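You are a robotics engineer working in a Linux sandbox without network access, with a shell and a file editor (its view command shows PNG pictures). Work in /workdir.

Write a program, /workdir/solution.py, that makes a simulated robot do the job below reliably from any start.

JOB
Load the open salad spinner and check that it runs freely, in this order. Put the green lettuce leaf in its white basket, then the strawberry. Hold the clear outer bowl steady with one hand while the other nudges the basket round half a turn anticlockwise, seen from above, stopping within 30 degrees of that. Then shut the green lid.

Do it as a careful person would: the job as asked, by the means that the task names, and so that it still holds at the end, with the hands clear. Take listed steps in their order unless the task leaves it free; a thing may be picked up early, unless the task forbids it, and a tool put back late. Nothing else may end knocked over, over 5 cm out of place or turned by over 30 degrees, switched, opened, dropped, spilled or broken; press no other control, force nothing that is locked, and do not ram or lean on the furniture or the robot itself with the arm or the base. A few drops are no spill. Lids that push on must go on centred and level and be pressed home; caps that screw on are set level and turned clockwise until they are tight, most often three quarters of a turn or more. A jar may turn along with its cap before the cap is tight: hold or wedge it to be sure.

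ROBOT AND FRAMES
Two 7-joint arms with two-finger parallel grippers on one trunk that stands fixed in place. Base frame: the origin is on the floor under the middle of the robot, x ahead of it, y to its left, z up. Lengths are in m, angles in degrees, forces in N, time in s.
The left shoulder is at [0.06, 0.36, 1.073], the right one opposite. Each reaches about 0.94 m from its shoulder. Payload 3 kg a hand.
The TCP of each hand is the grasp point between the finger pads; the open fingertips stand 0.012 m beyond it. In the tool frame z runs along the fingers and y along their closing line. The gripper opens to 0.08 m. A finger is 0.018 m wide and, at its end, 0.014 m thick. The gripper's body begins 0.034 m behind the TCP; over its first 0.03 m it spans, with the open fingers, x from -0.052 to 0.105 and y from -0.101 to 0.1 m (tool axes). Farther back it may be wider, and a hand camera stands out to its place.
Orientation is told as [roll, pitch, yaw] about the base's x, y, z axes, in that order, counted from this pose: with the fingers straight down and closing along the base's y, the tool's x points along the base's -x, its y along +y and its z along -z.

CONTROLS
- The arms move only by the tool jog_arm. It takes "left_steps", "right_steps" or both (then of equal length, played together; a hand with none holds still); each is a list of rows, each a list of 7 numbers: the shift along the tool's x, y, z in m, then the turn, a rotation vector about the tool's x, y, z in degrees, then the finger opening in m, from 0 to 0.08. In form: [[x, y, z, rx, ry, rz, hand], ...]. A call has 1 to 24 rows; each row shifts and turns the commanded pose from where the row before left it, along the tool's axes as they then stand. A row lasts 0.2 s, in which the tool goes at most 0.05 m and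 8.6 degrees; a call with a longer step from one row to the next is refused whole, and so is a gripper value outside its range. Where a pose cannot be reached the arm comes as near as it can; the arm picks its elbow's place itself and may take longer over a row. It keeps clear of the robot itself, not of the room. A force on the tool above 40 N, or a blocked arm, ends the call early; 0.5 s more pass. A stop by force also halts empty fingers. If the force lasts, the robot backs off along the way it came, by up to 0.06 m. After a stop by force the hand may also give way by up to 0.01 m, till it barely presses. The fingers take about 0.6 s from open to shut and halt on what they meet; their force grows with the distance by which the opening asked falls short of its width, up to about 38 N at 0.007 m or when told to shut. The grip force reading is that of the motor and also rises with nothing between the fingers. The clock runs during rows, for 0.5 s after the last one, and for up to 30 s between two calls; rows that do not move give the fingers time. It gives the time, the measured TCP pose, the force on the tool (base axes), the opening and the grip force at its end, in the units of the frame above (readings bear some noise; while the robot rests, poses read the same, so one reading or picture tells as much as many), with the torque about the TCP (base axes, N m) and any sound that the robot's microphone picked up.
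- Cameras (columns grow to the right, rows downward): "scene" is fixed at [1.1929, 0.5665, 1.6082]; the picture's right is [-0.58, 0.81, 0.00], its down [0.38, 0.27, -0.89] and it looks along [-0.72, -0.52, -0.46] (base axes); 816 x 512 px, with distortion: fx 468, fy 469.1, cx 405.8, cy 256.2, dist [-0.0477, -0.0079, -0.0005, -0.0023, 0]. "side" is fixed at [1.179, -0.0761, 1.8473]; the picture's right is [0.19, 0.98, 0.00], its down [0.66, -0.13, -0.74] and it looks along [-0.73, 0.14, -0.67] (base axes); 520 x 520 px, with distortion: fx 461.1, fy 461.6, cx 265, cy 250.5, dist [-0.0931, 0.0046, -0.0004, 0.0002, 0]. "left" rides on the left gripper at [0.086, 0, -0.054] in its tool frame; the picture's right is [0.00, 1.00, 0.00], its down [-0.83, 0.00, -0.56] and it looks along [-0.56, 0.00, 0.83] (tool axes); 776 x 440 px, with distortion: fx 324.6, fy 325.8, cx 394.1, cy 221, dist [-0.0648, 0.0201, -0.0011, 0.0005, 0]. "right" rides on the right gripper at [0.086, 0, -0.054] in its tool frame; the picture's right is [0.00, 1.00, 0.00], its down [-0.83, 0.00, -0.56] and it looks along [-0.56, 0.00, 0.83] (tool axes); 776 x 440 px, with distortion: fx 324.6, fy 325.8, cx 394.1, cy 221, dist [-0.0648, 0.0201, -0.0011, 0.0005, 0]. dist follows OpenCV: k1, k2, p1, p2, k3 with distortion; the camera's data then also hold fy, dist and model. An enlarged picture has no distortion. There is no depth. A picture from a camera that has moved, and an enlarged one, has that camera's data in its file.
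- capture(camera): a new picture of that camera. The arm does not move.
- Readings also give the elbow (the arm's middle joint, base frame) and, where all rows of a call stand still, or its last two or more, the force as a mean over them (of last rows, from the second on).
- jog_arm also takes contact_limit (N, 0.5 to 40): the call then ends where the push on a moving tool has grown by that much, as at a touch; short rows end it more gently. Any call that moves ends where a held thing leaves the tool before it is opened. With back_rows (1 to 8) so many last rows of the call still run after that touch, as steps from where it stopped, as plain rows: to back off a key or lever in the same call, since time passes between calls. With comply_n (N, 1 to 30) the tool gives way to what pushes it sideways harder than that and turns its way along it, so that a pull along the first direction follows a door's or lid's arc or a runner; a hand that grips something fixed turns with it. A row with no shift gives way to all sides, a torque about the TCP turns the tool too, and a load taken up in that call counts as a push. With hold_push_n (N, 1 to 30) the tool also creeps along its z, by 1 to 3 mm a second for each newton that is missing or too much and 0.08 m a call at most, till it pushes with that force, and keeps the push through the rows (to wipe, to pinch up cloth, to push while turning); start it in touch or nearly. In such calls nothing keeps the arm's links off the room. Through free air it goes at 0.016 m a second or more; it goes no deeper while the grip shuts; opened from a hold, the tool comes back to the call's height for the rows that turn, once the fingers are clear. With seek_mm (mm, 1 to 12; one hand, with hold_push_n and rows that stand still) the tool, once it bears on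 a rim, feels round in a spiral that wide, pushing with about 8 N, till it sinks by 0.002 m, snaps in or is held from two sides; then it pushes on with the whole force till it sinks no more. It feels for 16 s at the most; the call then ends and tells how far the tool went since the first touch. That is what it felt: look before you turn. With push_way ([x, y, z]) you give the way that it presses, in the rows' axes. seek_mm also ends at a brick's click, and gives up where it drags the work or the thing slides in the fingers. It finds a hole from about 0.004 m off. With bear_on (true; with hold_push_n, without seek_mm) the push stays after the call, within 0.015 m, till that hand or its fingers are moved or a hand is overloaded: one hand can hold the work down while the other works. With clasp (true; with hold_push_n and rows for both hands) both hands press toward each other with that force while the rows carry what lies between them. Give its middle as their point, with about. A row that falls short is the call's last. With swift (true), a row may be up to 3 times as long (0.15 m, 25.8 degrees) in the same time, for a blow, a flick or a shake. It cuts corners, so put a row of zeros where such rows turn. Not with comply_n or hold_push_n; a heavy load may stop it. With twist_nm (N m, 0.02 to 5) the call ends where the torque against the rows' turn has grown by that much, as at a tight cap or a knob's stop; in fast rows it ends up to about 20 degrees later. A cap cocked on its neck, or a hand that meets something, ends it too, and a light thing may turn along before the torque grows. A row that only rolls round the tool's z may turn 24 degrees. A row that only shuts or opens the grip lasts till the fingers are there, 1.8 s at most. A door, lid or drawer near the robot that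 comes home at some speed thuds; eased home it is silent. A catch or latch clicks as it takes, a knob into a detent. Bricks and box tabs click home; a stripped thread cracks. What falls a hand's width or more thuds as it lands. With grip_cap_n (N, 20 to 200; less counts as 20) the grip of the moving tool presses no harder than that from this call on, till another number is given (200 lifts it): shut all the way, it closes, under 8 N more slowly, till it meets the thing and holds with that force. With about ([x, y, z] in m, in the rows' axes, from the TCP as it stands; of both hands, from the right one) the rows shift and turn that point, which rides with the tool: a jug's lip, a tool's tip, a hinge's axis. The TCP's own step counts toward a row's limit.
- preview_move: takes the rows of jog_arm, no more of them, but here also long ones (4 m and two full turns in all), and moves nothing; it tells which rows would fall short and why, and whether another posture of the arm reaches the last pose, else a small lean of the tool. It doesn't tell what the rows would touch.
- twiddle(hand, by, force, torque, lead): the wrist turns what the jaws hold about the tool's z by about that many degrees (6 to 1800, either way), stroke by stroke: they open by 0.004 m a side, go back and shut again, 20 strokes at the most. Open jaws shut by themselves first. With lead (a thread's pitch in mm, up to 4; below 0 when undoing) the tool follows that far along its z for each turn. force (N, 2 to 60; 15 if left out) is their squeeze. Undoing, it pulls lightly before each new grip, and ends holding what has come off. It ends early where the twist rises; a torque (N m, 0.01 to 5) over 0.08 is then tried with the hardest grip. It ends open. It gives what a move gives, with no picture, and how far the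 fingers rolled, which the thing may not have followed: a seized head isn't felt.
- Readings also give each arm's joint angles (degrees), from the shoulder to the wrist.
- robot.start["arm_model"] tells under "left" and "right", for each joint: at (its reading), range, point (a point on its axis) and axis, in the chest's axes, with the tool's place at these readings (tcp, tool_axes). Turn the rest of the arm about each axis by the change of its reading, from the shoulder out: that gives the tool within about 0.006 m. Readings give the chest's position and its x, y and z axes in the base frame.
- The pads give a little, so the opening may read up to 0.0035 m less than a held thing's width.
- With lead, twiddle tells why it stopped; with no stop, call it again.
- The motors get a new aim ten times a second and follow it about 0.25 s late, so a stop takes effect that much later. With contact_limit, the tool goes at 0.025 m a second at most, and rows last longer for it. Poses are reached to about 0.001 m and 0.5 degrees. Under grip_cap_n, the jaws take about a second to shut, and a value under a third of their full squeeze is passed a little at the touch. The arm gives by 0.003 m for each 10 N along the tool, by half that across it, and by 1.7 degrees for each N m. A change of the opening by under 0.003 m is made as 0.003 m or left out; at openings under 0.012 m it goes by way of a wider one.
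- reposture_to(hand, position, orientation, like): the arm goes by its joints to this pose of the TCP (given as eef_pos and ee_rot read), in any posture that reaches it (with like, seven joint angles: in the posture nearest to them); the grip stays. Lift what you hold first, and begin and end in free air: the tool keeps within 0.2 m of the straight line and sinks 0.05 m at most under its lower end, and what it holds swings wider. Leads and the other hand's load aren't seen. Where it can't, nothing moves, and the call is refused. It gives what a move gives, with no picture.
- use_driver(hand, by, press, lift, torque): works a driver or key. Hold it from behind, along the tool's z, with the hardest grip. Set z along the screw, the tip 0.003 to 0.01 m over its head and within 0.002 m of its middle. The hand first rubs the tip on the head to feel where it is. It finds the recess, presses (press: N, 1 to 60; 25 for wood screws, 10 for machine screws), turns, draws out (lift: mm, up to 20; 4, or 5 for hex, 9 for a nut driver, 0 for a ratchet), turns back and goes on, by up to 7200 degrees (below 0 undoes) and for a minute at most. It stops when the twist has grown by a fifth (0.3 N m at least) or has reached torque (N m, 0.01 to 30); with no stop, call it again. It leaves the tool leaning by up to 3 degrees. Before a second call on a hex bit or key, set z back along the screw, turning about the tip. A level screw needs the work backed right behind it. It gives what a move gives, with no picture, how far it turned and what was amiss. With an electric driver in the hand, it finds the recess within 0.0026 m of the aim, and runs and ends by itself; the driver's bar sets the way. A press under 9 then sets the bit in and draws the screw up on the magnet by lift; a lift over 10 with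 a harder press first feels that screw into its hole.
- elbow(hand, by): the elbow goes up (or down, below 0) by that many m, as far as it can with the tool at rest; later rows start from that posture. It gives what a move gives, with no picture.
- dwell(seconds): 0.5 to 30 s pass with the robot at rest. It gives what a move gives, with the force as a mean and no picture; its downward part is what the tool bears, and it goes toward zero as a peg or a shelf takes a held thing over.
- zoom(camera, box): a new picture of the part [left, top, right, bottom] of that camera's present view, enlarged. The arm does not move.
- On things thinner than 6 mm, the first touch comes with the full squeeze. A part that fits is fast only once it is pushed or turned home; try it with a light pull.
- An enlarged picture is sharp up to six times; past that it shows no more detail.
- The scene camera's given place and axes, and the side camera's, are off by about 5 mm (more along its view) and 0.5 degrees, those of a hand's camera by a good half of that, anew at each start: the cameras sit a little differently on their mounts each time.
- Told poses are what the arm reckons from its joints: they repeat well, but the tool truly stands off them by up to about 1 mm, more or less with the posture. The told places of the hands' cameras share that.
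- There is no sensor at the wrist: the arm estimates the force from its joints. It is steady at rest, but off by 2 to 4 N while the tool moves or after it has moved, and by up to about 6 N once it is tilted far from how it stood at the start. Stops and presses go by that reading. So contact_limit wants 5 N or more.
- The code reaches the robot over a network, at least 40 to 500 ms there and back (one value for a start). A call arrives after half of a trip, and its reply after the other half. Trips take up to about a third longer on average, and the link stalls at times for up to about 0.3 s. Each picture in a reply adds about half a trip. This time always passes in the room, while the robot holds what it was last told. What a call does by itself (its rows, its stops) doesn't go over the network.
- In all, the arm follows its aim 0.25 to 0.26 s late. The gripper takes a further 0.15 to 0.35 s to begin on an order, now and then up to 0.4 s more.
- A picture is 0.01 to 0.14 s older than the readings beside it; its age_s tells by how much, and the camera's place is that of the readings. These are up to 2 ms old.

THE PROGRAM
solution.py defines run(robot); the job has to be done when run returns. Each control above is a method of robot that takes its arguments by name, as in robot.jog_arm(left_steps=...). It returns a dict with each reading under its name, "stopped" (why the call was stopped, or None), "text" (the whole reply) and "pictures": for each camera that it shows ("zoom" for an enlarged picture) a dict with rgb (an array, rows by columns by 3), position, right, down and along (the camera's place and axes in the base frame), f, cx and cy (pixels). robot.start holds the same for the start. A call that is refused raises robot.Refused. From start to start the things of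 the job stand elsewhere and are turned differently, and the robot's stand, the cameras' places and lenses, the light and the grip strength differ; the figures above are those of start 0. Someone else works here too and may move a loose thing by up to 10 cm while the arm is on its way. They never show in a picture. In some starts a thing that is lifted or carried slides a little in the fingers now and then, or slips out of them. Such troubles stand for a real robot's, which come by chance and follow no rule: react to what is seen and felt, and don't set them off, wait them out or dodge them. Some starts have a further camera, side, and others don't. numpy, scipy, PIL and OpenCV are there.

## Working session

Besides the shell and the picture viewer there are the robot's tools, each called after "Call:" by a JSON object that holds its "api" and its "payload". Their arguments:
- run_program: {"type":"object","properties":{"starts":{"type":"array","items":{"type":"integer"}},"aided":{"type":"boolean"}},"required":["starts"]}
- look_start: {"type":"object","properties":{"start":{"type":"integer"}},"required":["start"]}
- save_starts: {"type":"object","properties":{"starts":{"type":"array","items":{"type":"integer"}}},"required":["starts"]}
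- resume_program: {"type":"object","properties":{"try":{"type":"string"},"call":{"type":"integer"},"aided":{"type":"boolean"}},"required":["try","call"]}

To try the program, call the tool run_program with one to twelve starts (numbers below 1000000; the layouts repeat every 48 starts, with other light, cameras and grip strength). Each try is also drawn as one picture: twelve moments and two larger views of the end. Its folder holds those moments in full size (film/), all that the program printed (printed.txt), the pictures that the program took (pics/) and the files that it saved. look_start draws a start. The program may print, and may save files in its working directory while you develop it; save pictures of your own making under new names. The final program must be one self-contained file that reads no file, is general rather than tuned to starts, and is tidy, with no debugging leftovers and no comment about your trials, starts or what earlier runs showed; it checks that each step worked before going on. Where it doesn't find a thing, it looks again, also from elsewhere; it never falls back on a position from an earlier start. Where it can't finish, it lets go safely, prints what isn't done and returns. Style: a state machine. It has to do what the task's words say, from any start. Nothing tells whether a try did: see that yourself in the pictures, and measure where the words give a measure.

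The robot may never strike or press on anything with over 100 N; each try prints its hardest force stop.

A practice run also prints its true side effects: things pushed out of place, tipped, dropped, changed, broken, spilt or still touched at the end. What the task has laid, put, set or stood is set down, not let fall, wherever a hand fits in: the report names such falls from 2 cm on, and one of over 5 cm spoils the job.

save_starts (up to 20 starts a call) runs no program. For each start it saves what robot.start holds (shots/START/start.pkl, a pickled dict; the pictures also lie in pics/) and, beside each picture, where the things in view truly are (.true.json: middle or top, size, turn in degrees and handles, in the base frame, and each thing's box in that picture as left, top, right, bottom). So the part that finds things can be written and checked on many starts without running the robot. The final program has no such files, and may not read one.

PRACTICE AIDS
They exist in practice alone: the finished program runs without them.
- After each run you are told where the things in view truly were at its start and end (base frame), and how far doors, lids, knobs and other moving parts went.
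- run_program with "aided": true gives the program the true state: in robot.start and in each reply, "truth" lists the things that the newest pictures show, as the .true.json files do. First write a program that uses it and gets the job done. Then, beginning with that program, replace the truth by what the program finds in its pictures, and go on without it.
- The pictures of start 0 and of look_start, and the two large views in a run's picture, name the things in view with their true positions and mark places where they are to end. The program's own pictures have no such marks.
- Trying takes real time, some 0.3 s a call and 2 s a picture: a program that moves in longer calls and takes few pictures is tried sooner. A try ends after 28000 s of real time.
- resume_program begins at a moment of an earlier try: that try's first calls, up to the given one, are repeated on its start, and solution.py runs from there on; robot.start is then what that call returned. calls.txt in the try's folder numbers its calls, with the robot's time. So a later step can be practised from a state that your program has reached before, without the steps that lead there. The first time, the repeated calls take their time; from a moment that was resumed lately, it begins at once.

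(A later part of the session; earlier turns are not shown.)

```bash
cd /workdir; cat src/d_moves.py src/e_rig.py src/z_dev.py; cat build.py; cat show.sh; ls runs | tail; ls runs/058
```

```text
# ---------------------------------------------------------------- the moves

CAMERA_PLACE = np.array([0.086, 0, -0.0545])
CAMERA_LEAN = rad(34.2)               # of a hand camera's view from the tool's z
ALL_ROUND = (-3.6, 3.6)
STROKE = rad(30)
TAB_GRIP, TAB_RISE = 0.275, 0.003     # where the fingers take the tab: from the hinge, and toward the lid's top


def posed(yaw, pitch=0.0, roll=0.0):
    """Fingers down, then leant about their closing line (pitch) and across it (roll), then turned."""
    return turn(Z, yaw) @ turn(Y, pitch) @ turn(X, roll) @ FINGERS_DOWN


def lowest_corner(rot, width):
    """How far fingertips that span this width reach below the TCP."""
    return np.abs(rot[..., 2, :]) @ (FINGER_HALF, width / 2, FINGERTIP)


def looking(target, spinner, distances, slant):
    """Aim the hand's camera at a target, with a clear line of sight."""
    def path(bearing, tilt, yaw, distance):
        rot = turn(Z, bearing) @ turn(Y, tilt) @ posed(yaw - bearing, CAMERA_LEAN)
        back = apply(turn(Z, bearing) @ turn(Y, tilt), Z)
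        sight = target + distance[:, None, None] * np.linspace(0.2, 1, 14)[:, None] * back[:, None]
        blocked = (0.04 - spinner.to_lid(sight).min(1)).clip(0)
        position = sight[:, -1] - rot @ CAMERA_PLACE
        return position[:, None], rot[:, None], 1.5 * (tilt / slant) ** 2 + 150 * blocked + 3 * (1 + rot[:, 2, 2])
    return Move(path, [ALL_ROUND, (0, slant), ALL_ROUND, distances], 0.08)


def grasping(food, seen, leeway):
    """Come down on food that lies on the counter, with the fingers to either side of its length."""
    opening = min(food.length + 0.025, 0.08)

    def path(yaw, pitch, roll, shift, *detour):
        rot = posed(seen.axis + yaw, pitch, roll)
        position = seen.position + shift[:, None] * heading(seen.axis) - 0.005 * rot[..., 2]
        position[:, 2] = np.maximum(position[:, 2], COUNTER_Z + 0.0015 + lowest_corner(rot, opening + 0.028))
        leg = apply(rot, np.stack(detour, -1) - 0.075 * Z)
        leg[:, 2] = leg[:, 2].clip(0)
        hover = -0.035 * rot[..., 2]
        hover[:, 2] = hover[:, 2].clip(food.height + 0.008)
        positions = (position[:, None] + np.array([1, 0.66, 0.33, 0, 0, 0])[:, None] * leg[:, None]
                     + np.array([1, 1, 1, 1, 0.5, 0])[:, None] * hover[:, None])
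        askew = seen.axis_known * wrap(2 * yaw) / 2 / food.askew
        cost = ((pitch / lean) ** 2 + (roll / rad(12)) ** 2 + (shift / 0.002) ** 2 + askew ** 2
                + (askew / 3.5) ** 10 + (norm(np.stack(detour, -1)) / 0.06) ** 2)
        return positions, np.repeat(rot[:, None], 6, 1), cost
    lean, roll, shift = (rad(28), 0.0, 0.008) if food is LEAF else (rad(45), rad(12), 0.0)
    bounds = [ALL_ROUND, (-rad(70), rad(70)), (-roll, roll), (-shift, shift), (-0.05, 0.06), (-0.07, 0.07), (0, 0.05)]
    return Move(path, bounds, opening, touches="counter", leeway=leeway)


def placing(food, load, spinner, taken=()):
    """Reach as deep into the basket as the hand fits, near its middle and beside what lies there."""
    length = unit(load[-1, :3] - load[0, :3])

    def path(yaw, pitch, roll, along, across, height):
        rot = posed(yaw, pitch, roll)
        position = spinner.centre + apply(turn(Z, yaw), np.stack([along, across + 0.096 * roll, height], -1))
        drop = (position + 0.006 * rot[..., 2]) * (1, 1, 0)
        off = norm(drop - spinner.centre)
        cost = 90 * (height - 0.955).clip(0) + 200 * (off - (0.04 if food is LEAF else 0.028)).clip(0)
        if food is LEAF:
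            cost = cost + 40 * (0.028 - off).clip(0) + (rot[:, 2] @ length / 0.65) ** 4
        for a, b in taken:
            cost = cost + 40 * (0.04 - to_segment(drop, a, b)).clip(0)
        lift = np.linspace(1, 0, 7)[:, None] ** 1.5 * (RIM_Z + 0.035 + food.reach - height)[:, None, None] * Z
        return position[:, None] + lift, np.repeat(rot[:, None], 7, 1), cost
    bounds = [ALL_ROUND, (-rad(48), rad(48)), (-rad(30), rad(30)), (-0.055, 0.055), (-0.025, 0.025), (0.95, 1.035)]
    return Move(path, bounds, food.width + 0.012, load)


def holding(spinner, asides=ALL_ROUND):
    """Pinch the bowl's rim square on one of its flats, so that it is not twisted, and above the basket's ring."""
    def path(aside, flip, pitch):
        bearing = spinner.facing + FLAT * (aside // FLAT + 0.5)
        rot = turn(Z, bearing) @ turn(Y, WALL_LEAN) @ posed(np.where(flip > 0, np.pi / 2, -np.pi / 2), pitch)
        above = lowest_corner(rot, 0.0)[:, None] - 0.006
        position = spinner.centre + (RIM_R + np.tan(WALL_LEAN) * above) * heading(bearing) + (RIM_Z + above) * Z
        positions = position[:, None] - np.array([[0.07], [0.045], [0.02], [0]]) * rot[:, None, :, 2]
        return positions, np.repeat(rot[:, None], 4, 1), (pitch / rad(20)) ** 2
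    return Move(path, [asides, (-1, 1), (-rad(35), rad(35))], 0.018, touches="bowl")


def nudging(spinner):
    """Rest the shut fingertips on the basket's ring and take it along, anticlockwise."""
    def path(bearing, yaw, lean, sway):
        bearings = bearing[:, None] + STROKE * np.array([-0.5, -0.5, -0.5, -0.17, 0.17, 0.5, 0.5])
        local = turn(Y, lean) @ turn(X, sway) @ posed(yaw)
        tip = FINGERTIP * local[..., 2]
        width = np.abs(local[:, 0, :2]) @ (FINGER_HALF, 0.014)
        offset = (RING_R - (width - 0.006).clip(0) / 2)[:, None] * X - tip
        offset[:, 2] = RING_TOP + lowest_corner(local, 0.028)
        positions = spinner.centre + apply(turn(Z, bearings), offset[:, None])
        positions[..., 2] += (0.06, 0.015, 0, 0, 0, 0, 0.015)
        return positions, turn(Z, bearings) @ local[:, None], (lean / rad(12)) ** 2 + (sway / rad(25)) ** 2
    return Move(path, [ALL_ROUND, ALL_ROUND, (-rad(20), rad(20)), (-rad(40), rad(40))], 0.0, touches="bowl")


def shutting(spinner, ends):
    """Take the lid's tab by its side edges and lead it down; the pads swivel on it as the hand's angle changes."""
    share = np.r_[0, 0, np.linspace(0, 1, 10), 1]
    backed = np.r_[0.06, 0.03, np.zeros(10), 0.05][:, None]

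    def lid(end, *_):
        return spinner.lid + share * (end - spinner.lid)[:, None]

    def path(end, flip, first, middle, last, roll):
        hinge, radial, lateral, top = spinner.frame(lid(end))
        swivel = first[:, None] + share * (last - first)[:, None] + 4 * share * (1 - share) * middle[:, None]
        back = np.cos(swivel)[..., None] * top + np.sin(swivel)[..., None] * radial
        closing = np.where(flip > 0, 1, -1)[:, None, None] * lateral + 0 * back
        rots = np.stack([np.cross(back, closing), closing, -back], -1) @ turn(X, roll)[:, None]
        cost = (10 * (end - ends[0]) + 1.0 * (end > ends[0] + 0.01) + 0.3 * np.abs(np.diff(swivel)).sum(1)
                + 50 * (np.abs(swivel - rad(90)).max(1) - rad(125)).clip(0) + (roll / rad(8)) ** 2)
        return hinge + TAB_GRIP * radial + TAB_RISE * top - backed * rots[..., 2], rots, cost
    bounds = [ends, (-1, 1), (-rad(35), rad(215)), (-rad(45), rad(45)), (-rad(35), rad(215)), (-rad(12), rad(12))]
    return Move(path, bounds, TAB_WIDTH + 0.02, touches="lid", lid=lid)


def resting(arm, outward=55):
    """A high posture, turned by so many degrees to the arm's own side."""
    return rad([arm.senses[0] * arm.side * outward, -25, 0, 82, 0, 122, 0])


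# ---------------------------------------------------------------- the robot

JAW_STEP = 0.003                      # the fingers make no smaller steps
SLIP = "held thing left"              # in the reason for a stop; it also comes where a light grip only slackens


def degrees_between(rot, other):
    """The turn from one rotation to another, as a rotation vector in the first one's axes."""
    return Rotation.from_matrix(rot.T @ other).as_rotvec(degrees=True)


class Rig:
    """The robot, with its newest readings and what its hands were last told."""

    def __init__(self, robot):
        self.robot, self.readings = robot, robot.start
        pictures = robot.start["pictures"]
        self.arms = {hand: Arm(hand, robot.start) for hand in HANDS}
        self.told = {hand: self.pose(hand) for hand in HANDS}
        self.opening = {hand: min(self.gap(hand), 0.08) for hand in HANDS}
        self.mounts = {hand: mount_error(pictures[hand], *self.pose(hand)) for hand in HANDS}
        self.fixed_cameras = [camera for camera in pictures if camera not in HANDS]
        self.first_views = [self.view_of(camera, picture) for camera, picture in pictures.items()]

    def read(self, hand, name):
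        return np.array(self.readings[f"{hand}_{name}"], float)[()]

    def pose(self, hand):
        rot = Rotation.from_euler("xyz", self.read(hand, "ee_rot"), degrees=True).as_matrix()
        return self.read(hand, "eef_pos"), rot @ FINGERS_DOWN

    def gap(self, hand):
        return self.read(hand, "finger_gap")

    def posture(self, hand):
        return rad(self.read(hand, "joint angles"))

    def view_of(self, camera, picture):
        if camera in HANDS:
            return View(picture, self.pose(camera)[1] @ self.mounts[camera])
        return View(picture, fixed=True)

    def view(self, camera):
        reply = self.robot.capture(camera=camera)
        dev_truth(reply)  # dev
        return self.view_of(camera, reply["pictures"][camera])

    def fixed_views(self):
        return [self.view(camera) for camera in self.fixed_cameras]

    def call(self, hand, goal, control, /, **arguments):
        """Run a control that takes a hand to a pose.  Gives why it did not get there, or None."""
        self.readings = getattr(self.robot, control)(**arguments)
        position, rot = self.pose(hand)
        off = norm(position - goal[0]) + 0.0017 * norm(degrees_between(rot, goal[1]))
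        why = self.readings["stopped"] or (f"the {hand} hand fell short" if off > 0.012 else None)
        self.told[hand] = (position, rot) if why else goal
        dev_call(self, hand, control, goal, arguments)  # dev
        return why

    def jog(self, hand, positions, rots, step=0.025, **options):
        """Take a hand along straight lines through these poses.  Gives why it stopped, or None."""
        here, facing = self.told[hand]
        rows = []
        for position, rot in zip(positions, rots):
            count = int(max(norm(position - here) / step, norm(degrees_between(facing, rot)) / 5)) + 1
            for left in range(count, 0, -1):
                shift = ((position - here) @ facing / left).round(4)
                swing = (degrees_between(facing, rot) / left).round(1)
                here, facing = here + facing @ shift, facing @ Rotation.from_rotvec(swing, degrees=True).as_matrix()
                rows.append(([*shift.tolist(), *swing.tolist(), self.opening[hand]], (here, facing)))
        for first in range(0, len(rows), 24):
            steps, poses = zip(*rows[first:first + 24])
            why = self.call(hand, poses[-1], "jog_arm", **{f"{hand}_steps": list(steps)}, **options)
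            if why:
                return why
        return None

    def move(self, hand, positions, rots, **options):
        """As jog, where nothing should stop the hand."""
        why = self.jog(hand, positions, rots, **options)
        if why:
            raise Trouble(why)

    def grip(self, hand, opening):
        """Set the fingers' opening, with the grip capped as low as it goes.  Gives the grip force."""
        self.opening[hand] = float(np.clip(opening, 0, 0.08))
        rows = [[0.0] * 6 + [self.opening[hand]]] * 3
        self.call(hand, self.told[hand], "jog_arm", grip_cap_n=20, **{f"{hand}_steps": rows})
        return self.read(hand, "grasp_force")

    def narrow(self, hand):
        """Close the fingers by their smallest step, which a slightly smaller order is rounded up to.

        Gives the grip force: where there is any, as a mean of several readings.
        """
        forces = [self.grip(hand, self.gap(hand) - JAW_STEP + 0.0004)]
        while 0.4 < np.mean(forces) < 2.5 and len(forces) < 5:
            self.readings = self.robot.dwell(seconds=0.5)
            forces.append(self.read(hand, "grasp_force"))
        dev_print("        forces", *forces) if len(forces) > 1 else 0  # dev
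        return np.mean(forces)

    def swing(self, hand, q, retries=3):
        """Take an arm to a nearby posture by a straight joint move: in halves if refused, and on after a slip."""
        position, rot = self.arms[hand].pose(q)
        orientation = Rotation.from_matrix(rot @ FINGERS_DOWN).as_euler("xyz", degrees=True)
        try:
            why = self.call(hand, (position, rot), "reposture_to", hand=hand, position=position.tolist(),
                            orientation=orientation.tolist(), like=np.degrees(q).tolist())
        except self.robot.Refused:
            dev_print("    REFUSED swing")  # dev
            if not retries:
                raise
            self.swing(hand, (self.posture(hand) + q) / 2, retries - 1)
            return self.swing(hand, q, retries - 1)
        if why and SLIP in why and retries:
            self.swing(hand, q, retries - 1)
        elif why:
            raise Trouble(why)


np.set_printoptions(precision=4, suppress=True, linewidth=220)
_T = {}; _LOG = []
def dev_print(*a): print(*a)
def dev_state(job, state):
    if not _T: dev_truth(job.rig.robot.start)
    _LOG.append(state.__name__); print('STATE', state.__name__, job.rig.readings['time_s'])
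def dev_end(job):
    print(' ' * 1900); print('STATES', ' '.join(s for s in _LOG if s != 'choose'), )
def dev_truth(reply):
    th = {t['name']: t for t in reply.get('truth', []) if 'top' not in t}
    out = []
    for k, t in th.items():
        if k in ('lettuce leaf', 'strawberry', 'salad spinner'): v = (t['centre'], t['yaw'], t['tilt'])
        elif k in ('salad spinner basket', 'salad spinner lid'): v = t['now']
        else: continue
        if k not in _T or _T[k]['v'] != v: out.append('%s %s' % (k.split()[-1], v))
        _T[k] = dict(t, v=v)
    if out: print('        truth', ' | '.join(out))
def dev_spinner(sp):
    if 'salad spinner basket' in _T and 'salad spinner lid' in _T:
        c = np.array(_T['salad spinner basket']['pivot']); h = np.array(_T['salad spinner lid']['pivot']) - c
        print('    spinner', sp.centre[:2], '%.1f' % np.degrees(sp.facing), 'ERR', ((sp.centre - c)[:2] * 1000).round(1), '%.1f' % np.degrees(wrap(sp.facing - np.arctan2(h[1], h[0]))))
    else: print('    spinner', sp.centre[:2], '%.1f' % np.degrees(sp.facing))
def dev_food(food, seen):
    t = _T.get(food.name)
    print('    food', food.name, seen.position[:2], '%.0f w %.2f eyes %d' % (np.degrees(seen.axis), seen.weight, seen.eyes),
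          *(['ERR', ((seen.position - t['centre'])[:2] * 1000).round(1), '%.0f' % (np.degrees(wrap(2 * (seen.axis - rad(t['yaw'] + 90)))) / 2)] if t else []))
def dev_contents(job, c):
    print('    contents', ['%.2f' % m.sum() for m in c.maps.values()], 'turned %.0f' % np.degrees(job.turned), 'true', _T.get('salad spinner basket', {}).get('now'))
def dev_view(rig, hand):
    rig.view(hand)
def dev_call(rig, hand, control, goal, arguments):
    r = rig.readings; p, R = rig.pose(hand)
    extra = [l for l in r['text'].split('\n') if 'heard' in l or 'reach' in l]
    print('      %6.1f %s %s at %s off %s F %s gap %.4f/%.4f %.1f N' % (r['time_s'], hand, control[:6], p, ((p - goal[0]) * 1000).round(1), rig.read(hand, 'wrist_force'),
          r[hand + '_finger_gap'], rig.opening[hand], r[hand + '_grasp_force']), (r['stopped'] or '')[:90], *extra)
    if control == 'reposture_to' and np.abs(np.array(arguments['like']) - rig.read(hand, 'joint angles')).max() > 8:
        print('    POSTURE asked', np.round(arguments['like']), 'got', rig.read(hand, 'joint angles').round())
def dev_plan(plan, move):
    print('    plan', move.path.__qualname__.split('.')[0], plan.hand, 'cost %.2f fault %.4f' % (plan.cost, plan.fault), plan.numbers.round(3), np.degrees(plan.postures[0]).round())
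import sys,glob,re
dev='final' not in sys.argv
fs=sorted(glob.glob('/workdir/src/*.py'))
s=''.join(open(f).read() for f in fs if dev or not f.endswith('z_dev.py'))
if not dev: s=''.join(l for l in s.splitlines(True) if not l.rstrip().endswith('# dev'))
open('/workdir/solution.py','w').write(s); compile(s,'s','exec'); print(len(s.splitlines()),'lines')
#!/bin/bash
# condensed log of a run
grep -v "repost" $1/printed.txt | grep -vE "^ +$|STATE choose" | awk '/jog_ar/ && !/stopped|heard|reach/ {next} {print}' | cut -c1-${2:-190}
058_start493
058_start510
058_start534
058_start541
058_start549
058_start552
058_start558
058_start589
058_start597
058_start606ls: cannot access 'runs/058': No such file or directory
```

```bash
cd /workdir; ./show.sh runs/058_start597 230 | sed -n 1,200p
```

```text
        truth leaf ([0.733, -0.27, 0.904], -46.0, 0) | strawberry ([0.741, 0.407, 0.914], 150.0, 0) | spinner ([0.654, 0.201, 0.964], 9.0, 0) | basket -0.0 | lid 105.0
STATE survey 0.0
    spinner score 2.58
    spinner [0.6548 0.1933] 99.0 ERR [-0.2  0.3] 0.1
    food lettuce leaf [ 0.7449 -0.2663] 42 w 3.16 eyes 3 ERR [11.9  3.7] -2
    food strawberry [0.7412 0.4093] 0 w 1.73 eyes 2 ERR [0.2 2.3] -60
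STATE pick 0.0
    plan grasping right cost 2.93 fault 0.0000 [-0.111 -0.317  0.    -0.     0.001  0.007  0.   ] [ 12.  15.  -7. 112.  17.  39. -43.]
    plan placing right cost 2.07 fault 0.0004 [-1.929  0.157  0.33   0.009 -0.002  0.963] [  35.   48.   18.   47.  -28.   72. -197.]
    food lettuce leaf [ 0.7489 -0.2564] 42 w 0.76 eyes 1 ERR [15.9 13.6] -2
    plan grasping right cost 2.53 fault 0.0000 [-0.111 -0.317  0.    -0.     0.001  0.007  0.   ] [ 12.  15.  -6. 111.  17.  39. -41.]
    food lettuce leaf [ 0.7492 -0.2559] 42 w 0.75 eyes 1 ERR [16.2 14.1] -2
        forces 0.9 0.8 0.4 0.5 0.0
        61.7 right jog_ar at [ 0.7478 -0.2574  0.9149] off [ 0.3 -0.  -0.3] F [3.6 0.4 0.6] gap 0.0415/0.0416 1.4 N stopped in row 3 (right hand): the held thing left the tool; the commanded pose is now the
        forces 1.4 1.9 1.6 1.7 1.6
STATE place 68.8
        truth leaf ([0.687, 0.195, 1.112], 164.0, 33)
    ring score 0.37
    spinner [0.6515 0.1933] 99.0 ERR [-3.5  0.3] 0.1
    plan placing right cost 1.69 fault 0.0006 [-1.929  0.157  0.33   0.009 -0.002  0.963] [  34.   47.   21.   48.  -31.   72. -196.]
        truth leaf ([0.684, 0.195, 0.962], 164.0, 33)
STATE inspect 87.5
    plan looking right cost 0.55 fault 0.0000 [ 0.824  0.113 -2.361  0.42 ] [  32.   38.   21.   48.  -15.   67. -177.]
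        truth leaf ([0.689, 0.201, 0.92], 172.0, 0)
    ring score 0.71
    spinner [0.6519 0.1949] 99.0 ERR [-3.1  1.9] 0.1
    lid score 0.29
    spinner [0.6519 0.1949] 100.1 ERR [-3.1  1.9] 1.2
    contents ['1.07', '0.00'] turned 0 true -0.0
STATE pick 89.1
    plan grasping left cost 8.23 fault 0.0040 [ 2.38   1.008 -0.209  0.    -0.014  0.002  0.048] [ -73.   55.   61.  102. -155.  -16.  -99.]
    plan placing left cost 1.59 fault 0.0006 [-2.459  0.078 -0.289  0.004  0.002  0.959] [ -21.   20.   46.   97.  -25.   84. -110.]
    plan grasping right cost 7.14 fault 0.1455 [ 3.304  1.067 -0.186  0.     0.014 -0.049  0.011] [  74.   80.  -55.   38.   12.   26. -121.]
    POSTURE asked [-27.  -4.   8.  71.  -6. 104. -59.] got [-14.  -4.  -3.  71.  -6. 104. -58.]
    REFUSED swing
    POSTURE asked [-60.  -6.  15.  82. -49.  77. -34.] got [-36.  -6.  -7.  82. -52.  78. -33.]
    REFUSED swing
    REFUSED swing
    POSTURE asked [-43.  -1.   2.  82. -64.  66. -41.] got [-35.  -1.  -6.  82. -64.  67. -41.]
    POSTURE asked [ -73.   55.   61.  102. -155.  -16.  -99.] got [ -72.   54.   59.  104. -144.  -15. -110.]
    food strawberry [0.7398 0.4078] 70 w 0.96 eyes 1 ERR [-1.2  0.8] 10
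    plan grasping left cost 15.82 fault 0.0039 [ 1.136  1.006 -0.208  0.    -0.012 -0.013  0.011] [ -76.   52.   62.  102. -155.  -21.  -99.]
    food strawberry [0.7403 0.4084] 70 w 0.97 eyes 1 ERR [-0.7  1.4] 10
    plan grasping left cost 15.99 fault 0.0037 [ 1.151  1.006 -0.209  0.    -0.008 -0.017  0.009] [ -76.   51.   62.  102. -154.  -21.  -99.]
    food strawberry [0.7405 0.4078] 70 w 0.95 eyes 1 ERR [-0.5  0.8] 10
       133.9 left jog_ar at [0.7369 0.4115 0.9248] off [0.2 1.  4.9] F [ 0.3 -3.4 -0.7] gap 0.0590/0.0590 0.2 N stopped in row 2 (left hand): the arm was blocked (forearm on something outside); the comm
pick: stopped in row 2 (left hand): the arm was blocked (forearm on something outside); the commanded pose is now the measured one
STATE recover 133.9
STATE survey 138.0
    spinner score 0.86
    spinner [0.6519 0.1949] 100.1 ERR [-3.1  1.9] 1.2
    food strawberry [0.7402 0.4082] 65 w 3.22 eyes 3 ERR [-0.8  1.2] 5
STATE pick 138.0
    plan grasping left cost 18.40 fault 0.0130 [ 1.822  1.048  0.153  0.     0.006 -0.02   0.006] [ -85.   52.   70.  113. -153.   -7.  -83.]
    plan grasping right cost 6.03 fault 0.1502 [-3.246  0.681  0.021  0.     0.007  0.07   0.025] [  36.   63.   15.   52.   -4.   20. -197.]
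pick: the strawberry seems out of reach
STATE seek 138.0
    plan looking left cost 0.79 fault 0.0000 [ 0.19  0.07 -2.77  0.29] [ -68.   30.  101.  119.  -64.   62. -100.]
    ring score 0.72
    spinner [0.654  0.1939] 100.1 ERR [-1.   0.9] 1.2
    lid score 0.17
    spinner [0.654  0.1939] 99.5 ERR [-1.   0.9] 0.6
    contents ['1.09', '0.00'] turned 0 true -0.0
    plan looking left cost 0.62 fault 0.0000 [ 0.755  0.13  -2.756  0.512] [ -63.   34.   88.   73.  -50.   80. -141.]
    food strawberry [0.74   0.4067] 0 w 0.94 eyes 1 ERR [-1.  -0.3] -60
STATE pick 166.4
    plan grasping left cost 5.83 fault 0.0104 [ 2.844  1.04   0.085  0.    -0.009 -0.01   0.022] [ -82.   54.   68.  112. -155.   -7.  -86.]
    plan grasping right cost 7.06 fault 0.1488 [-2.767  0.906 -0.209  0.    -0.038  0.015  0.037] [  58.   78.  -24.   33.    7.   20. -150.]
pick: the strawberry seems out of reach
STATE seek 166.4
    plan looking left cost 0.59 fault 0.0000 [ 0.435  0.093 -2.578  0.42 ] [ -61.   24.   99.   98.  -52.   79. -103.]
    ring score 0.70
    spinner [0.6539 0.1938] 99.5 ERR [-1.1  0.8] 0.6
    lid score 0.32
    spinner [0.6539 0.1938] 99.3 ERR [-1.1  0.8] 0.4
    contents ['1.05', '0.00'] turned 0 true -0.0
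    plan looking left cost 0.55 fault 0.0000 [0.765 0.118 3.573 0.518] [ -62.   34.   89.   72.  -53.   82. -138.]
    food strawberry [0.7416 0.408 ] 0 w 0.90 eyes 1 ERR [0.6 1. ] -60
STATE pick 177.3
    plan grasping left cost 6.76 fault 0.0089 [ 2.95   1.033  0.204  0.    -0.021 -0.016  0.029] [ -81.   50.   62.  134.  -41.  -17. -198.]
    plan grasping right cost 7.85 fault 0.1444 [ 3.225  1.137 -0.122  0.     0.008  0.07   0.   ] [  80.   77.  -61.   57.    3.   19. -112.]
pick: the strawberry seems out of reach
STATE seek 177.3
    plan looking left cost 0.58 fault 0.0000 [ 0.741  0.078 -2.37   0.42 ] [-52.  27.  96.  94. -57.  88. -91.]
    ring score 0.73
    spinner [0.6539 0.1939] 99.3 ERR [-1.1  0.9] 0.4
    lid score 0.32
    spinner [0.6539 0.1939] 99.5 ERR [-1.1  0.9] 0.6
    contents ['1.06', '0.00'] turned 0 true -0.0
    plan looking left cost 0.54 fault 0.0000 [ 0.714  0.122 -2.588  0.516] [ -55.   34.   85.   68.  -55.   86. -132.]
    food strawberry [0.7409 0.4083] 0 w 0.88 eyes 1 ERR [-0.1  1.3] -60
STATE pick 188.3
    plan grasping left cost 6.70 fault 0.0072 [ 2.764  1.029  0.061  0.    -0.011 -0.021  0.05 ] [ -73.   56.   62.  102. -155.  -13.  -88.]
    plan grasping right cost 7.52 fault 0.1447 [ 3.478  0.952 -0.083  0.     0.051  0.07   0.002] [  54.   82.  -42.   15.   16.   36. -144.]
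pick: the strawberry seems out of reach
STATE seek 188.3
    plan looking left cost 0.58 fault 0.0000 [ 0.749  0.081 -2.291  0.42 ] [-47.  26.  90.  91. -55.  91. -88.]
    ring score 0.73
    spinner [0.6541 0.1939] 99.5 ERR [-0.9  0.9] 0.6
    lid score 0.32
    spinner [0.6541 0.1939] 99.5 ERR [-0.9  0.9] 0.6
    contents ['1.05', '0.00'] turned 0 true -0.0
    plan looking left cost 0.53 fault 0.0000 [ 0.812  0.12  -2.515  0.519] [ -53.   30.   78.   67.  -50.   85. -130.]
    food strawberry [0.7408 0.4084] 0 w 0.91 eyes 1 ERR [-0.2  1.4] -60
STATE pick 199.2
    plan grasping left cost 6.10 fault 0.0055 [ 2.658  1.018 -0.004  0.    -0.015 -0.012  0.005] [ -80.   52.   65.  108. -155.  -16.  -90.]
    plan grasping right cost 6.80 fault 0.1464 [ 3.287  1.067 -0.034  0.     0.054 -0.031  0.009] [  85.   77.  -64.   53.   16.   30. -122.]
pick: the strawberry seems out of reach
STATE seek 199.2
    plan looking left cost 0.58 fault 0.0000 [ 0.841  0.073 -2.219  0.417] [-44.  25.  87.  90. -54.  92. -84.]
    ring score 0.77
    spinner [0.6541 0.1935] 99.5 ERR [-0.9  0.5] 0.6
    lid score 0.31
    spinner [0.6541 0.1935] 99.5 ERR [-0.9  0.5] 0.6
    contents ['1.06', '0.00'] turned 0 true -0.0
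    plan looking left cost 0.53 fault 0.0000 [ 0.816  0.131 -2.406  0.504] [ -49.   32.   77.   65.  -55.   89. -123.]
    food strawberry [0.741  0.4083] 0 w 0.91 eyes 1 ERR [-0.   1.3] -60
STATE pick 210.2
    plan grasping left cost 7.93 fault 0.0040 [ 2.39   1.007 -0.201  0.    -0.019 -0.006  0.05 ] [ -72.   55.   60.  101. -155.  -17.  -99.]
    plan grasping right cost 6.51 fault 0.1459 [-3.054  1.041 -0.161  0.     0.013  0.008  0.027] [  56.   90.  -46.    7.   -1.   38. -116.]
pick: the strawberry seems out of reach
STATE seek 210.2
    plan looking left cost 0.58 fault 0.0000 [ 0.925  0.077 -2.128  0.42 ] [-39.  27.  84.  86. -56.  98. -80.]
    ring score 0.72
    spinner [0.6543 0.194 ] 99.5 ERR [-0.7  1. ] 0.6
    lid score 0.31
    spinner [0.6543 0.194 ] 99.5 ERR [-0.7  1. ] 0.6
    contents ['1.06', '0.00'] turned 0 true -0.0
    plan looking left cost 0.52 fault 0.0000 [ 0.931  0.123 -2.26   0.497] [ -46.   32.   75.   64.  -57.   92. -115.]
    food strawberry [0.7412 0.4076] 0 w 0.91 eyes 1 ERR [0.2 0.6] -60
STATE pick 222.0
    plan grasping left cost 7.74 fault 0.0037 [ 2.386  0.999 -0.184  0.    -0.013 -0.004  0.05 ] [ -70.   55.   59.   99. -155.  -18.  -97.]
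    plan placing left cost 1.56 fault 0.0006 [-2.333  0.129 -0.297 -0.005  0.003  0.959] [  -8.   18.   30.   95.  -22.   84. -105.]
    plan grasping right cost 6.17 fault 0.1496 [ 0.47  -0.905  0.106  0.    -0.046 -0.004  0.029] [ 60.  68. -24.  42.   9.  22.  25.]
    food strawberry [0.7407 0.4083] 65 w 0.95 eyes 1 ERR [-0.3  1.3] 5
    plan grasping left cost 18.70 fault 0.0049 [ 1.232  1.017 -0.209  0.    -0.015 -0.016  0.04 ] [-85.  56.  73. 132.  -5.  -6. 109.]
pick: the left hand has no room for it
STATE recover 241.0
STATE survey 241.0
    spinner score 0.79
    spinner [0.6543 0.194 ] 99.5 ERR [-0.7  1. ] 0.6
    food strawberry [0.7406 0.4083] 65 w 3.19 eyes 3 ERR [-0.4  1.3] 5
STATE pick 241.0
    plan grasping left cost 18.12 fault 0.0037 [ 1.228  1.001 -0.209  0.    -0.031 -0.006  0.029] [ -75.   55.   61.  103. -154.  -18. -102.]
    plan placing left cost 1.65 fault 0.0003 [ 3.517  0.12  -0.293  0.003  0.002  0.96 ] [ -11.   14.   32.  102.  -25.   75. -127.]
    plan grasping right cost 9.29 fault 0.1505 [-0.698 -0.84   0.145  0.     0.002  0.043  0.01 ] [ 68.  67. -29.  48.  15.  23.  26.]
    food strawberry [0.7407 0.4079] 65 w 0.99 eyes 1 ERR [-0.3  0.9] 5
    plan grasping left cost 17.77 fault 0.0030 [ 1.217  0.997 -0.209  0.    -0.018 -0.005  0.032] [ -73.   54.   60.  101. -154.  -20. -100.]
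    food strawberry [0.7402 0.4077] 65 w 0.95 eyes 1 ERR [-0.8  0.7] 5
       266.4 left jog_ar at [0.7357 0.4123 0.9246] off [-1.4  2.2  4.5] F [-0.1 -2.3 -0.2] gap 0.0590/0.0590 0.0 N stopped in row 2 (left hand): the arm was blocked (forearm on something outside); the comm
pick: stopped in row 2 (left hand): the arm was blocked (forearm on something outside); the commanded pose is now the measured one
STATE recover 266.4
STATE survey 270.4
    spinner score 0.82
    spinner [0.6543 0.194 ] 99.5 ERR [-0.7  1. ] 0.6
    food strawberry [0.7406 0.4082] 65 w 2.93 eyes 3 ERR [-0.4  1.2] 5
STATE pick 270.4
    plan grasping left cost 19.71 fault 0.0115 [ 1.763  1.049  0.09   0.    -0.006 -0.01   0.029] [ -82.   55.   69.  113. -155.   -3.  -85.]
    plan grasping right cost 9.07 fault 0.1523 [2.689 0.906 0.155 0.    0.056 0.054 0.018] [  59.   69.  -29.   39.    7.   27. -159.]
pick: the strawberry seems out of reach
STATE seek 270.4
    plan looking left cost 0.78 fault 0.0000 [ 0.362  0.075 -2.693  0.28 ] [-63.  37.  99. 118. -70.  69. -93.]
    ring score 0.73
    spinner [0.6542 0.1939] 99.5 ERR [-0.8  0.9] 0.6
    lid score 0.15
    spinner [0.6542 0.1939] 99.4 ERR [-0.8  0.9] 0.5
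    contents ['1.09', '0.00'] turned 0 true -0.0
    plan looking left cost 0.61 fault 0.0000 [0.619 0.126 3.548 0.507] [ -60.   37.   89.   72.  -55.   82. -139.]
    food strawberry [0.741  0.4079] 0 w 0.87 eyes 1 ERR [-0.   0.9] -60
STATE pick 294.5
    plan grasping left cost 6.59 fault 0.0103 [ 2.862  1.04   0.094  0.    -0.013 -0.024  0.013] [  97.  -54. -112.  111. -155.   -8.  -86.]
    plan grasping right cost 8.08 fault 0.1466 [-2.637  1.1    0.209  0.    -0.05  -0.029  0.027] [  80.   83.  -61.   46.    7.   25. -121.]
pick: the strawberry seems out of reach
STATE seek 294.5
    plan looking left cost 0.58 fault 0.0000 [ 0.679  0.075 -2.383  0.417] [-53.  25.  95.  95. -55.  87. -92.]
    ring score 0.71
    spinner [0.6542 0.194 ] 99.4 ERR [-0.8  1. ] 0.5
    lid score 0.33
    spinner [0.6542 0.194 ] 99.4 ERR [-0.8  1. ] 0.5
    contents ['1.07', '0.00'] turned 0 true -0.0
    plan looking left cost 0.54 fault 0.0000 [ 0.988  0.111 -2.445  0.516] [ -56.   32.   84.   70.  -56.   87. -124.]
    food strawberry [0.7401 0.4075] 0 w 0.91 eyes 1 ERR [-0.9  0.5] -60
STATE pick 305.8
    plan grasping left cost 6.93 fault 0.0082 [ 2.939  1.031  0.209  0.    -0.005 -0.011  0.035] [ -81.   50.   64.  133.  -40.  -15. -198.]
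    plan grasping right cost 7.66 fault 0.1490 [-2.631  1.094 -0.107  0.    -0.01  -0.07   0.004] [  60.   90.  -45.   13.   11.   23. -137.]
pick: the strawberry seems out of reach
STATE seek 305.8
    plan looking left cost 0.57 fault 0.0000 [ 0.902  0.079 -2.239  0.419] [-46.  25.  89.  91. -54.  91. -85.]
    ring score 0.74
    spinner [0.654  0.1936] 99.4 ERR [-1.   0.6] 0.5
    lid score 0.32
    spinner [0.654  0.1936] 99.5 ERR [-1.   0.6] 0.6
    contents ['1.07', '0.00'] turned 0 true -0.0
    plan looking left cost 0.53 fault 0.0000 [ 1.016  0.12  -2.335  0.506] [ -51.   30.   77.   68.  -54.   88. -119.]
    food strawberry [0.7409 0.4078] 0 w 0.92 eyes 1 ERR [-0.1  0.8] -60
STATE give_up 317.3
Not done: putting the strawberry in the basket, turning the basket, shutting the lid.
STATES survey pick place inspect pick recover survey pick seek pick seek pick seek pick seek pick seek pick seek pick recover survey pick recover survey pick seek pick seek pick seek give_up
```

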